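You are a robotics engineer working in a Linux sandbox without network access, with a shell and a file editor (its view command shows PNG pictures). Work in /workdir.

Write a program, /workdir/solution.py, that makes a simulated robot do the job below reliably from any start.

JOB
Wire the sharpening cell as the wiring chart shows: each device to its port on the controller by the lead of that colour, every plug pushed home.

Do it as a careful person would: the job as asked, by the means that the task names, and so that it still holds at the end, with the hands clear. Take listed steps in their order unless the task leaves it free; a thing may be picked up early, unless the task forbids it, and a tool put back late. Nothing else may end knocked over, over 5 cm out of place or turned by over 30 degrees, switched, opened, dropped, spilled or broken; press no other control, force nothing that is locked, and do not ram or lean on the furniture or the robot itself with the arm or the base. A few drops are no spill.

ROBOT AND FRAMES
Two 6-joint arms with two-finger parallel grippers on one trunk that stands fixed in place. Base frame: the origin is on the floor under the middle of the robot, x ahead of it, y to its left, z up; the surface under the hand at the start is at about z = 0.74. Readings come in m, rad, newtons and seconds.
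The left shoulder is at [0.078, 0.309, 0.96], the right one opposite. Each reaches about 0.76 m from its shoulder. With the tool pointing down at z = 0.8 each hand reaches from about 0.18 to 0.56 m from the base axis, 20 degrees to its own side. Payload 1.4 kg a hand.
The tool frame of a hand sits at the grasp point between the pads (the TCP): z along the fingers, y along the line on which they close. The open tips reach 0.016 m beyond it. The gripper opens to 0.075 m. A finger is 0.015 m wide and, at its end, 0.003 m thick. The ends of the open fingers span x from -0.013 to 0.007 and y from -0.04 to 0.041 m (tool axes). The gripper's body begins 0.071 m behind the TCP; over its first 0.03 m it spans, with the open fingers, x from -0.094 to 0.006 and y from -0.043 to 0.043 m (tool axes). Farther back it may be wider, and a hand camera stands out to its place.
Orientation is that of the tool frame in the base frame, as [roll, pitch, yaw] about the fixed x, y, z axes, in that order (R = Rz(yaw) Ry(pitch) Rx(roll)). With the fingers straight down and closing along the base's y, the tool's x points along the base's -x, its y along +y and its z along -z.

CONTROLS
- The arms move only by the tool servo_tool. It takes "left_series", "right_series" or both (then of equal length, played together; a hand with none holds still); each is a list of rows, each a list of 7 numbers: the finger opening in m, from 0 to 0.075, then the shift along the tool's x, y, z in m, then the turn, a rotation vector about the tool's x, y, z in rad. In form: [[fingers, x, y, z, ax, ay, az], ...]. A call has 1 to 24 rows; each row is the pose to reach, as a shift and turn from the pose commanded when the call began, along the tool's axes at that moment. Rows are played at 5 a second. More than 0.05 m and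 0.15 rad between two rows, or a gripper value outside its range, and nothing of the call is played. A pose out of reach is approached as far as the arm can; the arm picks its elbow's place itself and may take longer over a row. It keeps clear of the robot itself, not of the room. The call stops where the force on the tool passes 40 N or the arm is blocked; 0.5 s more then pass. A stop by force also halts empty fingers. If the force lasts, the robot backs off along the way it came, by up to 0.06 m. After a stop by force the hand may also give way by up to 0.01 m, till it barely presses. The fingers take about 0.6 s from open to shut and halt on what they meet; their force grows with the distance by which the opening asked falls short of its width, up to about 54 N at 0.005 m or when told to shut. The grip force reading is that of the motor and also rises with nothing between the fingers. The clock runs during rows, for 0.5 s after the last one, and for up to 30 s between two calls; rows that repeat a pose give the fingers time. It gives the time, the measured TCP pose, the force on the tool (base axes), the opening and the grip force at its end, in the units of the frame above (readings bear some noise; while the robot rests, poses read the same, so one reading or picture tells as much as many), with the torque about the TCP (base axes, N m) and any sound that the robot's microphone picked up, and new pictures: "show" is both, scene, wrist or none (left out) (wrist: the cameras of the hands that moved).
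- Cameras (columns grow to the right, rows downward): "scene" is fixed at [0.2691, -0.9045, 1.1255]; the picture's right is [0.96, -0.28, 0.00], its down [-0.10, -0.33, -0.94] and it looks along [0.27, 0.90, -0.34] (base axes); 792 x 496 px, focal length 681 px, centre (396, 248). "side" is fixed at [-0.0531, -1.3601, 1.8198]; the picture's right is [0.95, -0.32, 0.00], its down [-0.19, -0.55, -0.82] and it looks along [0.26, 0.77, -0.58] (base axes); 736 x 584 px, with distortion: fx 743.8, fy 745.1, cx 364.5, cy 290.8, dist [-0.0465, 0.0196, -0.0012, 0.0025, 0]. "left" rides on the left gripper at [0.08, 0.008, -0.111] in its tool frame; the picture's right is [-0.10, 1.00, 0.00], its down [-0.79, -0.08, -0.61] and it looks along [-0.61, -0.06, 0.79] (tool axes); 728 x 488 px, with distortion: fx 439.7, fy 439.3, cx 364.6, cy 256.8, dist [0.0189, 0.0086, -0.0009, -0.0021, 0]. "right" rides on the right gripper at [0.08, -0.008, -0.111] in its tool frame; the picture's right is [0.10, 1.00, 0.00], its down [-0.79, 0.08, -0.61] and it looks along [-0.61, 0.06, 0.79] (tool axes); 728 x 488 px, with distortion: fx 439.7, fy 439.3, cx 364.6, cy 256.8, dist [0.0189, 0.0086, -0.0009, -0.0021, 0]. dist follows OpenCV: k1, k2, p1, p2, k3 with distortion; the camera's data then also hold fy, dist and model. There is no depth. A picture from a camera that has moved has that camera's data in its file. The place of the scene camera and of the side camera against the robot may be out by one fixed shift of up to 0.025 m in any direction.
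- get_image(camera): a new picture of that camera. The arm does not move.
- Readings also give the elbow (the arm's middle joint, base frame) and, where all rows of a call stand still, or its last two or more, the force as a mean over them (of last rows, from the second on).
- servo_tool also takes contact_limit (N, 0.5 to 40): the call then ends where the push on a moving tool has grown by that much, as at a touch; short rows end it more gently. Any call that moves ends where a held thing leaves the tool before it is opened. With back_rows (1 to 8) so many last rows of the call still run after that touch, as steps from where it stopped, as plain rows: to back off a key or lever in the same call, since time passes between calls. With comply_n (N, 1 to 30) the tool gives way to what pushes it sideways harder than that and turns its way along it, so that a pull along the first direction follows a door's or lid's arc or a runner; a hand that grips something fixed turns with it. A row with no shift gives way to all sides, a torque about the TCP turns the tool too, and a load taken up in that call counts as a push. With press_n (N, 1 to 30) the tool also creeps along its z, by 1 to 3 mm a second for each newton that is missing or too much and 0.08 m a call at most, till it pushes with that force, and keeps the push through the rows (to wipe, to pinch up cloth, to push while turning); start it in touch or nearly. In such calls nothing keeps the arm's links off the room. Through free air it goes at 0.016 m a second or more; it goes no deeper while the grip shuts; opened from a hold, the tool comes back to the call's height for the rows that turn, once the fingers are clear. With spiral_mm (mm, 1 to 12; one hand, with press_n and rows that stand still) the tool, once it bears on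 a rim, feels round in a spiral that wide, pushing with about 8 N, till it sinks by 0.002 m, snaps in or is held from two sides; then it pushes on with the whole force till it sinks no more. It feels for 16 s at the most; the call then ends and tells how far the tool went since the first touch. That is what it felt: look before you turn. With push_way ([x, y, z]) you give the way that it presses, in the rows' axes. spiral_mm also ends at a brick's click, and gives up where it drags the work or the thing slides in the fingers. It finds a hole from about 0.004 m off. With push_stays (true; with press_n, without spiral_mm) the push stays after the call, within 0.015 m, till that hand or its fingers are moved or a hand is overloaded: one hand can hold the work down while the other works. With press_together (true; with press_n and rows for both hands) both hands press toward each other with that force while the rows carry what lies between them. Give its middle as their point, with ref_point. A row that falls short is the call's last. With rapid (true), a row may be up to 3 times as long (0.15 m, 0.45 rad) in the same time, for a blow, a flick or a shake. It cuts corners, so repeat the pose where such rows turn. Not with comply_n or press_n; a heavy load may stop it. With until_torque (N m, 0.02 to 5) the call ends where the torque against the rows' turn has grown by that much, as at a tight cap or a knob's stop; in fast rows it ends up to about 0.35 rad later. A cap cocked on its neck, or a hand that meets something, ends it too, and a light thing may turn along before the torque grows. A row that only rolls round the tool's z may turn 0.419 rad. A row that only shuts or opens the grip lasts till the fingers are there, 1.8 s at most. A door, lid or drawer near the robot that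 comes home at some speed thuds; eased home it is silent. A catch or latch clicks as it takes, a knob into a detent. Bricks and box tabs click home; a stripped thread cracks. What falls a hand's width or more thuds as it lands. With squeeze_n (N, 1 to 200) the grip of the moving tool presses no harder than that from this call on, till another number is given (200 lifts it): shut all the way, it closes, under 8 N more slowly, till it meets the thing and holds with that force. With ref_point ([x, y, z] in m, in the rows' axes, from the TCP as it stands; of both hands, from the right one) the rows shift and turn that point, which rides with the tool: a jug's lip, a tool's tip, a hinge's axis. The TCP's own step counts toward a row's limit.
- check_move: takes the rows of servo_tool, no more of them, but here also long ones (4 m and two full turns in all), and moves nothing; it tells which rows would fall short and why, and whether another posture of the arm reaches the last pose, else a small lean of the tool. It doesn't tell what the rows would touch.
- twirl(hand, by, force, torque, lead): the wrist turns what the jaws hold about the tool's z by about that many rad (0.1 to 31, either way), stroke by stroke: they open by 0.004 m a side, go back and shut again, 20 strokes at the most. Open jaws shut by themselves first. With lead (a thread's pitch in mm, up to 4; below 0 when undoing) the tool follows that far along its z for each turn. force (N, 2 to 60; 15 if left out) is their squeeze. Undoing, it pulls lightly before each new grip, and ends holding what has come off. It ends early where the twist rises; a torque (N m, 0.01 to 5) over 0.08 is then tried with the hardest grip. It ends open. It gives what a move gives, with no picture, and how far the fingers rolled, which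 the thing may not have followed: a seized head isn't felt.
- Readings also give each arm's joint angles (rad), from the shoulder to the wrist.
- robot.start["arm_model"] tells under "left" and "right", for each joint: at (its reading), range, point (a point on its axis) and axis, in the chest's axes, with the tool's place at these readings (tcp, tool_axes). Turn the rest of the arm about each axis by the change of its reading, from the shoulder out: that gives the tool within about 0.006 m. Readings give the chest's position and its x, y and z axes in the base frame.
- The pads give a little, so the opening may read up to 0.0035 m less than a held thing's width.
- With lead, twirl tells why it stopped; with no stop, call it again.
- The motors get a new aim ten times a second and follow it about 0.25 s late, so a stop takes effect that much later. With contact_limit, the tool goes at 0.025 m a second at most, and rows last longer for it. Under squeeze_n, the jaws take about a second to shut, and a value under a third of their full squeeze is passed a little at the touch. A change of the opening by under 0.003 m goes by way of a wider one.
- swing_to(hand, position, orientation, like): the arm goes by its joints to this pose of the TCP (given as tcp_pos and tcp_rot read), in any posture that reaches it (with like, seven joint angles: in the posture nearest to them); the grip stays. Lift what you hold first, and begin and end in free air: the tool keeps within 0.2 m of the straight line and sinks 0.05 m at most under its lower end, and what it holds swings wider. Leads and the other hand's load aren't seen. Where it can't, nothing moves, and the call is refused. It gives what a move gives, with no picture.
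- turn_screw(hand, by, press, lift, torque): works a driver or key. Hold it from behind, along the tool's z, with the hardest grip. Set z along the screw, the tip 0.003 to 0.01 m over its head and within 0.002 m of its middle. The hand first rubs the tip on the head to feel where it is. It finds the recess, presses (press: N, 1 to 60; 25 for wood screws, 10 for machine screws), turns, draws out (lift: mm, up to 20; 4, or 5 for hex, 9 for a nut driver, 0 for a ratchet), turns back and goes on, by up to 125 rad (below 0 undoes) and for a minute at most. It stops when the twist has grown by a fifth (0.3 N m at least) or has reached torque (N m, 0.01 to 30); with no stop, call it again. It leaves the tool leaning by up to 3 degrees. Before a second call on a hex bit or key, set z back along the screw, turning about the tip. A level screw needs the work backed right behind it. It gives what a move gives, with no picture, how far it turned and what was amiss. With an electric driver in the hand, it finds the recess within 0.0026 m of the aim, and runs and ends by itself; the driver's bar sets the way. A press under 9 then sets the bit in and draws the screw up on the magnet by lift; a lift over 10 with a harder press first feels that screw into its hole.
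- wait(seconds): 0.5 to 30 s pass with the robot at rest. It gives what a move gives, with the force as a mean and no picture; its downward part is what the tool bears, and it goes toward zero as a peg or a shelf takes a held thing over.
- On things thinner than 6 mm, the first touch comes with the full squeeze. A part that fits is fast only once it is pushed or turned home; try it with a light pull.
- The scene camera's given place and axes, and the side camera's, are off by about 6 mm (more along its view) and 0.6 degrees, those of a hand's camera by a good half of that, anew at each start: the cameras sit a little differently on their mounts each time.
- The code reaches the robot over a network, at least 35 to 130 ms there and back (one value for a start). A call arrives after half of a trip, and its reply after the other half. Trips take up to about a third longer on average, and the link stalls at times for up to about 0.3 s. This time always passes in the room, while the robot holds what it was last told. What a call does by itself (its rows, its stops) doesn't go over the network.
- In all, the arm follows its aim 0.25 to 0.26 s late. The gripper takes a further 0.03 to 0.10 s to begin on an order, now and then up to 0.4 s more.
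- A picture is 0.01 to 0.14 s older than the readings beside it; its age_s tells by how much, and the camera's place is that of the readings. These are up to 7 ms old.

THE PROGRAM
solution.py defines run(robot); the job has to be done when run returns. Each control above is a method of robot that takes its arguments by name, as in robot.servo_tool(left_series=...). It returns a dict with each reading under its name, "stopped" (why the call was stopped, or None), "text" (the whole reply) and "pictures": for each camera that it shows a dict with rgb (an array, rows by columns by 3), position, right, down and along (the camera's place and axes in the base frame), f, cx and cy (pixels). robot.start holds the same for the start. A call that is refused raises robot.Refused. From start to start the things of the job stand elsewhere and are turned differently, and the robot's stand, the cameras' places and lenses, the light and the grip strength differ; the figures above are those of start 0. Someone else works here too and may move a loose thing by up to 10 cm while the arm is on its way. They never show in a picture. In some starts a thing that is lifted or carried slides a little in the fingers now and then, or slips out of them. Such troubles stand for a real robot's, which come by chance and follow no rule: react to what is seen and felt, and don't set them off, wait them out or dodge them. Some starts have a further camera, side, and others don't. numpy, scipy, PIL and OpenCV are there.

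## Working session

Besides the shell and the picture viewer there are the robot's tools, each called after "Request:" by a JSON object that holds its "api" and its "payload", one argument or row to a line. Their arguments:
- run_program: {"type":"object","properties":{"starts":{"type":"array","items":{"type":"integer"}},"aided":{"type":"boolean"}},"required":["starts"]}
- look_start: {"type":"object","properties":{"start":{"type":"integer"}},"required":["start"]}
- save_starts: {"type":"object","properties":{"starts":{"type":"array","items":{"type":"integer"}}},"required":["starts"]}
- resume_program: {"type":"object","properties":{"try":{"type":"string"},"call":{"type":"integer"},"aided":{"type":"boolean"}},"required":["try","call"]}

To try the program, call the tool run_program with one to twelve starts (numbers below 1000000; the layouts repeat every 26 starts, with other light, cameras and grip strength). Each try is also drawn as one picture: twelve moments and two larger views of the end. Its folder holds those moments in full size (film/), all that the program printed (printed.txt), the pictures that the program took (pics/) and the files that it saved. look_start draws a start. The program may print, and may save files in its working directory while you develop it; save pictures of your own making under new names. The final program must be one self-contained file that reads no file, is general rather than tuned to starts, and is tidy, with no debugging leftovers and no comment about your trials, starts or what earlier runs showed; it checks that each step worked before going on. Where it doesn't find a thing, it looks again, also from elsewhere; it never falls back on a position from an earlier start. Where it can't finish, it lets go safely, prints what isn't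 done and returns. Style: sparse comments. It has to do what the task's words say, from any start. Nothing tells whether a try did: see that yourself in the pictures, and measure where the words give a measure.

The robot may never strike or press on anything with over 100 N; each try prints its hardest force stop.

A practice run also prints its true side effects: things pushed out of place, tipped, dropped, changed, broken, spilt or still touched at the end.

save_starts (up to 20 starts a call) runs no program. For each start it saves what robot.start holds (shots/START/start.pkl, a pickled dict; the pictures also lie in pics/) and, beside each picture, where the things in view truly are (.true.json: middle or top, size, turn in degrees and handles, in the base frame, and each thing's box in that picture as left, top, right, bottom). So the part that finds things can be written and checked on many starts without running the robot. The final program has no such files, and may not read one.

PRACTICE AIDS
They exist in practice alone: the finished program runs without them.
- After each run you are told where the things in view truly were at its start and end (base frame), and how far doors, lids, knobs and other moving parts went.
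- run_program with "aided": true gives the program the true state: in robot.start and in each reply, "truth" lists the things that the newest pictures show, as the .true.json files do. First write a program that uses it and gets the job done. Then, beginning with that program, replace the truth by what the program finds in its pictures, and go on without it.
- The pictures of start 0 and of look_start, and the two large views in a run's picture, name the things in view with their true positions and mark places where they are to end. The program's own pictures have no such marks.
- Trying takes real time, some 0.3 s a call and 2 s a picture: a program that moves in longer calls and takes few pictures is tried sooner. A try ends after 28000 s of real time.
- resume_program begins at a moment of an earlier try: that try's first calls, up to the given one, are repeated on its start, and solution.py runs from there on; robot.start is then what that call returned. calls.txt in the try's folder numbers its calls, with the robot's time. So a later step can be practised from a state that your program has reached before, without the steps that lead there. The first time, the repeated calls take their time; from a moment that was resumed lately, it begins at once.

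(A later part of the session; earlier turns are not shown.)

Request:
{"api": "run_program", "payload": {
  "starts": [1085,1086,1087,1088,1089,1090,1091,1092,1093,1094]
}}

```text
start 1085: the program ran to its end; ended at 1353 s after 909 calls; force stops 0; side effects: none; picture: runs/050_start1085/film.png
truly, at the start (base frame, m): blue lead middle [0.719, 0.196, 0.743]; blue plug middle [0.635, 0.248, 0.745], turned -100.0 degrees; blue plug middle [0.611, 0.11, 0.745], turned -100.0 degrees; yellow lead middle [0.647, 0.097, 0.744]; yellow plug middle [0.522, 0.113, 0.746], turned -63.0 degrees; yellow plug middle [0.584, -0.013, 0.747], turned -63.0 degrees; green lead middle [0.621, -0.031, 0.743]; green plug middle [0.527, 0.053, 0.746], turned -98.0 degrees; green plug middle [0.507, -0.086, 0.746], turned -98.0 degrees; red lead middle [0.661, -0.324, 0.743]; red plug middle [0.571, -0.238, 0.746], turned -99.0 degrees; red plug middle [0.548, -0.376, 0.746], turned -99.0 degrees
truly, at the end (base frame, m): blue lead middle [0.452, 0.185, 0.81]; blue plug middle [0.405, 0.29, 0.784], turned 180.0 degrees; blue plug middle [0.406, 0.075, 0.784], turned -179.0 degrees; yellow lead middle [0.457, 0.039, 0.794]; yellow plug middle [0.405, 0.17, 0.782], turned 102.0 degrees; yellow plug middle [0.405, -0.051, 0.782], turned -118.0 degrees; green lead middle [0.358, -0.131, 0.842]; green plug middle [0.405, -0.23, 0.782], turned 89.0 degrees; green plug middle [0.405, -0.009, 0.782], turned -152.0 degrees; red lead middle [0.442, -0.251, 0.858]; red plug middle [0.406, -0.35, 0.784], turned -1.0 degrees; red plug middle [0.405, -0.136, 0.784], turned -10.0 degrees
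truly, parts that move: door lever turns from 0 (shut) to 40 (open) degrees: -0 at the start, -0 to -0 on the way, -0 at the end
All four leads are plugged in.

start 1086: the program ran to its end; ended at 1449 s after 970 calls; force stops 0; side effects: none; picture: runs/050_start1086/film.png
truly, at the start (base frame, m): blue lead middle [0.689, 0.32, 0.742]; blue plug middle [0.611, 0.417, 0.745], turned -107.0 degrees; blue plug middle [0.57, 0.284, 0.745], turned -107.0 degrees; yellow lead middle [0.694, 0.078, 0.743]; yellow plug middle [0.57, 0.084, 0.746], turned -61.0 degrees; yellow plug middle [0.638, -0.038, 0.746], turned -61.0 degrees; green lead middle [0.708, -0.07, 0.744]; green plug middle [0.599, 0.015, 0.746], turned -67.0 degrees; green plug middle [0.653, -0.114, 0.746], turned -67.0 degrees; red lead middle [0.653, -0.328, 0.743]; red plug middle [0.562, -0.244, 0.746], turned -98.0 degrees; red plug middle [0.542, -0.382, 0.746], turned -98.0 degrees
truly, at the end (base frame, m): blue lead middle [0.457, 0.238, 0.82]; blue plug middle [0.406, 0.125, 0.785], turned -179.0 degrees; blue plug middle [0.405, 0.34, 0.784], turned 1.0 degrees; yellow lead middle [0.397, 0.12, 0.796]; yellow plug middle [0.405, -0.001, 0.782], turned -38.0 degrees; yellow plug middle [0.405, 0.22, 0.782], turned 0.0 degrees; green lead middle [0.416, -0.077, 0.814]; green plug middle [0.405, 0.041, 0.782], turned -10.0 degrees; green plug middle [0.405, -0.18, 0.782], turned 89.0 degrees; red lead middle [0.424, -0.199, 0.795]; red plug middle [0.405, -0.085, 0.784], turned -11.0 degrees; red plug middle [0.405, -0.3, 0.784], turned -1.0 degrees; door lever middle [0.139, 0.672, 1.021], turned to -0.0 degrees (shut 0.0, open 40.0)
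truly, parts that move: door lever turns from 0 (shut) to 40 (open) degrees: -0 at the start, -0 to -0 on the way, -0 at the end
All four leads are plugged in.

start 1087: the program ran to its end; ended at 4870 s after 3194 calls; force stops 0; side effects: none; picture: runs/050_start1087/film.png
truly, at the start (base frame, m): blue lead middle [0.694, 0.392, 0.742]; blue plug middle [0.57, 0.404, 0.745], turned -61.0 degrees; blue plug middle [0.638, 0.281, 0.745], turned -61.0 degrees; yellow lead middle [0.716, 0.105, 0.743]; yellow plug middle [0.629, 0.144, 0.746], turned -85.0 degrees; yellow plug middle [0.641, 0.005, 0.746], turned -85.0 degrees; green lead middle [0.638, -0.012, 0.757]; green plug middle [0.588, 0.099, 0.746], turned -93.0 degrees; green plug middle [0.579, -0.041, 0.746], turned -93.0 degrees; red lead middle [0.691, -0.134, 0.743]; red plug middle [0.574, -0.079, 0.746], turned -75.0 degrees; red plug middle [0.61, -0.214, 0.746], turned -75.0 degrees
truly, at the end (base frame, m): blue lead middle [0.423, 0.224, 0.802]; blue plug middle [0.414, 0.294, 0.776], turned 47.0 degrees; blue plug middle [0.405, 0.125, 0.784], turned 1.0 degrees; yellow lead middle [0.447, 0.126, 0.815]; yellow plug middle [0.405, 0.22, 0.782], turned 85.0 degrees; yellow plug middle [0.405, -0.001, 0.782], turned -117.0 degrees; green lead middle [0.441, -0.075, 0.812]; green plug middle [0.405, 0.041, 0.782], turned -49.0 degrees; green plug middle [0.405, -0.18, 0.782], turned 93.0 degrees; red lead middle [0.456, -0.192, 0.837]; red plug middle [0.405, -0.085, 0.784], turned -10.0 degrees; red plug middle [0.405, -0.3, 0.784], turned -89.0 degrees
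truly, parts that move: door lever turns from 0 (shut) to 40 (open) degrees: -0 at the start, -0 to -0 on the way, -0 at the end
Not done: the blue lead is not plugged into socket "camera".

start 1088: the program ran to its end; ended at 1402 s after 972 calls; force stops 0; side effects: none; picture: runs/050_start1088/film.png
truly, at the start (base frame, m): blue lead middle [0.677, 0.4, 0.742]; blue plug middle [0.557, 0.435, 0.745], turned -72.0 degrees; blue plug middle [0.601, 0.302, 0.745], turned -72.0 degrees; yellow lead middle [0.637, 0.211, 0.743]; yellow plug middle [0.532, 0.28, 0.746], turned -89.0 degrees; yellow plug middle [0.533, 0.141, 0.746], turned -89.0 degrees; green lead middle [0.633, -0.049, 0.743]; green plug middle [0.534, 0.029, 0.746], turned -94.0 degrees; green plug middle [0.523, -0.111, 0.746], turned -94.0 degrees; red lead middle [0.656, -0.274, 0.743]; red plug middle [0.56, -0.196, 0.746], turned -95.0 degrees; red plug middle [0.548, -0.336, 0.746], turned -95.0 degrees; door lever middle [0.139, 0.672, 1.021], turned to -0.0 degrees (shut 0.0, open 40.0)
truly, at the end (base frame, m): blue lead middle [0.444, 0.231, 0.86]; blue plug middle [0.405, 0.34, 0.784], turned 0.0 degrees; blue plug middle [0.405, 0.125, 0.784], turned -179.0 degrees; yellow lead middle [0.426, 0.095, 0.861]; yellow plug middle [0.405, 0.22, 0.782], turned -69.0 degrees; yellow plug middle [0.405, -0.001, 0.782], turned -167.0 degrees; green lead middle [0.448, -0.058, 0.825]; green plug middle [0.405, 0.041, 0.782], turned -49.0 degrees; green plug middle [0.405, -0.18, 0.782], turned 90.0 degrees; red lead middle [0.437, -0.207, 0.818]; red plug middle [0.405, -0.3, 0.784], turned 180.0 degrees; red plug middle [0.405, -0.085, 0.784], turned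 -11.0 degrees; door lever middle [0.139, 0.672, 1.021], turned to -0.0 degrees (shut 0.0, open 40.0)
truly, parts that move: door lever turns from 0 (shut) to 40 (open) degrees: -0 at the start, -0 to -0 on the way, -0 at the end
All four leads are plugged in.

start 1089: the program ran to its end; ended at 1255 s after 885 calls; force stops 0; side effects: none; picture: runs/050_start1089/film.png
truly, at the start (base frame, m): blue lead middle [0.688, 0.207, 0.742]; blue plug middle [0.587, 0.279, 0.745], turned -91.0 degrees; blue plug middle [0.584, 0.139, 0.745], turned -91.0 degrees; yellow lead middle [0.564, -0.114, 0.743]; yellow plug middle [0.462, -0.04, 0.746], turned -92.0 degrees; yellow plug middle [0.457, -0.18, 0.746], turned -92.0 degrees; green lead middle [0.691, -0.059, 0.745]; green plug middle [0.561, -0.023, 0.746], turned -63.0 degrees; green plug middle [0.625, -0.148, 0.746], turned -63.0 degrees; red lead middle [0.642, -0.372, 0.743]; red plug middle [0.531, -0.316, 0.746], turned -82.0 degrees; red plug middle [0.549, -0.455, 0.746], turned -82.0 degrees
truly, at the end (base frame, m): blue lead middle [0.372, 0.123, 0.87]; blue plug middle [0.355, 0.24, 0.784], turned 2.0 degrees; blue plug middle [0.355, 0.025, 0.784], turned -178.0 degrees; yellow lead middle [0.395, 0.01, 0.84]; yellow plug middle [0.355, -0.101, 0.782], turned -11.0 degrees; yellow plug middle [0.355, 0.12, 0.782], turned -61.0 degrees; green lead middle [0.402, -0.141, 0.812]; green plug middle [0.355, -0.059, 0.782], turned -9.0 degrees; green plug middle [0.355, -0.28, 0.782], turned 41.0 degrees; red lead middle [0.404, -0.282, 0.834]; red plug middle [0.355, -0.185, 0.784], turned -20.0 degrees; red plug middle [0.355, -0.401, 0.784], turned 31.0 degrees
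truly, parts that move: door lever turns from 0 (shut) to 40 (open) degrees: -0 at the start, -0 to -0 on the way, -0 at the end
All four leads are plugged in.

start 1090: the program ran to its end; ended at 1584 s after 1000 calls; force stops 0; side effects: none; picture: runs/050_start1090/film.png
truly, at the start (base frame, m): blue lead middle [0.709, 0.313, 0.742]; blue plug middle [0.617, 0.396, 0.745], turned -98.0 degrees; blue plug middle [0.598, 0.258, 0.745], turned -98.0 degrees; yellow lead middle [0.69, 0.06, 0.744]; yellow plug middle [0.572, 0.068, 0.746], turned -65.0 degrees; yellow plug middle [0.631, -0.059, 0.746], turned -65.0 degrees; green lead middle [0.689, -0.077, 0.743]; green plug middle [0.585, -0.001, 0.746], turned -89.0 degrees; green plug middle [0.587, -0.141, 0.746], turned -89.0 degrees; red lead middle [0.667, -0.204, 0.743]; red plug middle [0.535, -0.181, 0.746], turned -58.0 degrees; red plug middle [0.609, -0.3, 0.746], turned -58.0 degrees
truly, at the end (base frame, m): blue lead middle [0.437, 0.21, 0.844]; blue plug middle [0.405, 0.34, 0.784], turned -2.0 degrees; blue plug middle [0.405, 0.125, 0.784], turned -179.0 degrees; yellow lead middle [0.457, 0.119, 0.838]; yellow plug middle [0.405, 0.22, 0.782], turned 1.0 degrees; yellow plug middle [0.405, -0.001, 0.782], turned -140.0 degrees; green lead middle [0.437, -0.058, 0.844]; green plug middle [0.405, 0.041, 0.782], turned -12.0 degrees; green plug middle [0.405, -0.18, 0.782], turned -177.0 degrees; red lead middle [0.43, -0.209, 0.81]; red plug middle [0.405, -0.3, 0.784], turned -91.0 degrees; red plug middle [0.405, -0.085, 0.784], turned -10.0 degrees; door lever middle [0.139, 0.672, 1.021], turned to -0.0 degrees (shut 0.0, open 40.0)
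truly, parts that move: door lever turns from 0 (shut) to 40 (open) degrees: -0 at the start, -0 to -0 on the way, -0 at the end; socket switch turns from -7 (shut) to 7 (open) degrees: -7 at the start, -7 to -7 on the way, -7 at the end
All four leads are plugged in.

start 1091: the program ran to its end; ended at 1291 s after 891 calls; force stops 0; side effects: none; picture: runs/050_start1091/film.png
truly, at the start (base frame, m): blue lead middle [0.692, 0.326, 0.742]; blue plug middle [0.569, 0.342, 0.745], turned -63.0 degrees; blue plug middle [0.633, 0.217, 0.745], turned -63.0 degrees; yellow lead middle [0.689, 0.094, 0.743]; yellow plug middle [0.618, 0.166, 0.746], turned -111.0 degrees; yellow plug middle [0.569, 0.035, 0.746], turned -111.0 degrees; green lead middle [0.651, -0.038, 0.744]; green plug middle [0.616, 0.092, 0.746], turned -124.0 degrees; green plug middle [0.537, -0.024, 0.746], turned -124.0 degrees; red lead middle [0.736, -0.186, 0.744]; red plug middle [0.635, -0.094, 0.746], turned -69.0 degrees; red plug middle [0.686, -0.224, 0.746], turned -69.0 degrees
truly, at the end (base frame, m): blue lead middle [0.451, 0.222, 0.852]; blue plug middle [0.405, 0.34, 0.784], turned -179.0 degrees; blue plug middle [0.406, 0.125, 0.784], turned -178.0 degrees; yellow lead middle [0.442, 0.1, 0.852]; yellow plug middle [0.405, 0.22, 0.782], turned 89.0 degrees; yellow plug middle [0.405, -0.001, 0.782], turned -168.0 degrees; green lead middle [0.416, -0.071, 0.808]; green plug middle [0.405, -0.18, 0.782], turned -91.0 degrees; green plug middle [0.405, 0.041, 0.782], turned 179.0 degrees; red lead middle [0.435, -0.208, 0.86]; red plug middle [0.405, -0.085, 0.784], turned -10.0 degrees; red plug middle [0.405, -0.3, 0.784], turned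 90.0 degrees; door lever middle [0.139, 0.672, 1.021], turned to -0.0 degrees (shut 0.0, open 40.0)
truly, parts that move: door lever turns from 0 (shut) to 40 (open) degrees: -0 at the start, -0 to -0 on the way, -0 at the end
All four leads are plugged in.

start 1092: the program ran to its end; ended at 1281 s after 913 calls; force stops 0; side effects: none; picture: runs/050_start1092/film.png
truly, at the start (base frame, m): blue lead middle [0.611, 0.245, 0.742]; blue plug middle [0.493, 0.282, 0.745], turned -73.0 degrees; blue plug middle [0.534, 0.148, 0.745], turned -73.0 degrees; yellow lead middle [0.556, 0.051, 0.743]; yellow plug middle [0.448, 0.116, 0.746], turned -87.0 degrees; yellow plug middle [0.455, -0.023, 0.746], turned -87.0 degrees; green lead middle [0.557, -0.129, 0.743]; green plug middle [0.448, -0.066, 0.746], turned -86.0 degrees; green plug middle [0.457, -0.206, 0.746], turned -86.0 degrees; red lead middle [0.613, -0.397, 0.743]; red plug middle [0.544, -0.294, 0.746], turned -112.0 degrees; red plug middle [0.492, -0.424, 0.746], turned -112.0 degrees; door lever middle [0.039, 0.572, 1.021], turned to -0.0 degrees (shut 0.0, open 40.0); wiring chart middle [0.741, -0.093, 0.888], turned -90.0 degrees
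truly, at the end (base frame, m): blue lead middle [0.347, 0.119, 0.794]; blue plug middle [0.305, 0.24, 0.784], turned -180.0 degrees; blue plug middle [0.305, 0.025, 0.784], turned 180.0 degrees; yellow lead middle [0.343, -0.003, 0.798]; yellow plug middle [0.305, 0.12, 0.782], turned 40.0 degrees; yellow plug middle [0.305, -0.101, 0.782], turned -158.0 degrees; green lead middle [0.346, -0.178, 0.79]; green plug middle [0.305, -0.059, 0.782], turned -60.0 degrees; green plug middle [0.305, -0.28, 0.782], turned -60.0 degrees; red lead middle [0.339, -0.3, 0.818]; red plug middle [0.305, -0.185, 0.784], turned -21.0 degrees; red plug middle [0.305, -0.4, 0.784], turned -1.0 degrees; door lever middle [0.039, 0.572, 1.021], turned to -0.0 degrees (shut 0.0, open 40.0)
truly, parts that move: door lever turns from 0 (shut) to 40 (open) degrees: -0 at the start, -0 to -0 on the way, -0 at the end
All four leads are plugged in.

start 1093: the program ran to its end; ended at 3279 s after 2305 calls; force stops 1, the hardest at 40 N; side effects: none; picture: runs/050_start1093/film.png
truly, at the start (base frame, m): blue lead middle [0.682, 0.117, 0.743]; blue plug middle [0.593, 0.228, 0.745], turned -115.0 degrees; blue plug middle [0.588, 0.09, 0.746], turned -126.0 degrees; yellow lead middle [0.647, -0.003, 0.744]; yellow plug middle [0.525, 0.009, 0.746], turned -66.0 degrees; yellow plug middle [0.58, -0.111, 0.746], turned -60.0 degrees; green lead middle [0.71, -0.16, 0.744]; green plug middle [0.66, -0.027, 0.746], turned -124.0 degrees; green plug middle [0.599, -0.166, 0.746], turned -117.0 degrees; red lead middle [0.664, -0.338, 0.743]; red plug middle [0.557, -0.276, 0.746], turned -86.0 degrees; red plug middle [0.567, -0.416, 0.746], turned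 -86.0 degrees
truly, at the end (base frame, m): blue lead middle [0.401, 0.213, 0.813]; blue plug middle [0.405, 0.076, 0.784], turned -180.0 degrees; blue plug middle [0.405, 0.29, 0.784], turned -179.0 degrees; yellow lead middle [0.429, 0.082, 0.815]; yellow plug middle [0.405, -0.051, 0.782], turned -79.0 degrees; yellow plug middle [0.405, 0.17, 0.782], turned -59.0 degrees; green lead middle [0.371, -0.111, 0.801]; green plug middle [0.405, -0.23, 0.782], turned 110.0 degrees; green plug middle [0.405, -0.009, 0.782], turned -133.0 degrees; red lead middle [0.437, -0.239, 0.835]; red plug middle [0.405, -0.135, 0.784], turned -10.0 degrees; red plug middle [0.405, -0.35, 0.784], turned 0.0 degrees; door lever middle [0.139, 0.622, 1.021], turned to -0.0 degrees (shut 0.0, open 40.0)
truly, parts that move: door lever turns from 0 (shut) to 40 (open) degrees: -0 at the start, -0 to -0 on the way, -0 at the end
All four leads are plugged in.

start 1094: the program ran to its end; ended at 1248 s after 854 calls; force stops 0; side effects: none; picture: runs/050_start1094/film.png
truly, at the start (base frame, m): blue lead middle [0.664, 0.201, 0.742]; blue plug middle [0.601, 0.308, 0.745], turned -116.0 degrees; blue plug middle [0.541, 0.182, 0.745], turned -116.0 degrees; yellow lead middle [0.703, 0.088, 0.745]; yellow plug middle [0.606, 0.106, 0.746], turned -79.0 degrees; yellow plug middle [0.634, -0.031, 0.746], turned -79.0 degrees; green lead middle [0.706, -0.072, 0.743]; green plug middle [0.604, 0.018, 0.746], turned -80.0 degrees; green plug middle [0.629, -0.12, 0.746], turned -80.0 degrees; red lead middle [0.711, -0.227, 0.743]; red plug middle [0.581, -0.181, 0.746], turned -60.0 degrees; red plug middle [0.651, -0.302, 0.746], turned -60.0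 degrees
truly, at the end (base frame, m): blue lead middle [0.421, 0.24, 0.809]; blue plug middle [0.405, 0.34, 0.784], turned 180.0 degrees; blue plug middle [0.405, 0.125, 0.784], turned -178.0 degrees; yellow lead middle [0.446, 0.106, 0.801]; yellow plug middle [0.405, 0.22, 0.782], turned 80.0 degrees; yellow plug middle [0.405, -0.001, 0.782], turned -157.0 degrees; green lead middle [0.419, -0.092, 0.851]; green plug middle [0.405, 0.041, 0.782], turned -11.0 degrees; green plug middle [0.405, -0.18, 0.782], turned -30.0 degrees; red lead middle [0.444, -0.201, 0.857]; red plug middle [0.405, -0.085, 0.784], turned -10.0 degrees; red plug middle [0.405, -0.3, 0.784], turned -90.0 degrees
truly, parts that move: door lever turns from 0 (shut) to 40 (open) degrees: -0 at the start, -0 to -0 on the way, -0 at the end
All four leads are plugged in.
```

```bash
cd /workdir && md5sum solution.py old/final_049.py old/final_045.py; wc -l solution.py; ls
```

```text
0e9b482b24b70b09aaa8f64ab75f2f92  solution.py
0e9b482b24b70b09aaa8f64ab75f2f92  old/final_049.py
459b207ef7921ccabb475da0e9e10d9d  old/final_045.py
2426 solution.py
__pycache__
build.py
dev.py
ev.py
l.py
lint.py
m.py
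mont.py
old
pics
pics.py
r.py
runs
shots
solution.py
src
start0
sub.py
tmp
```

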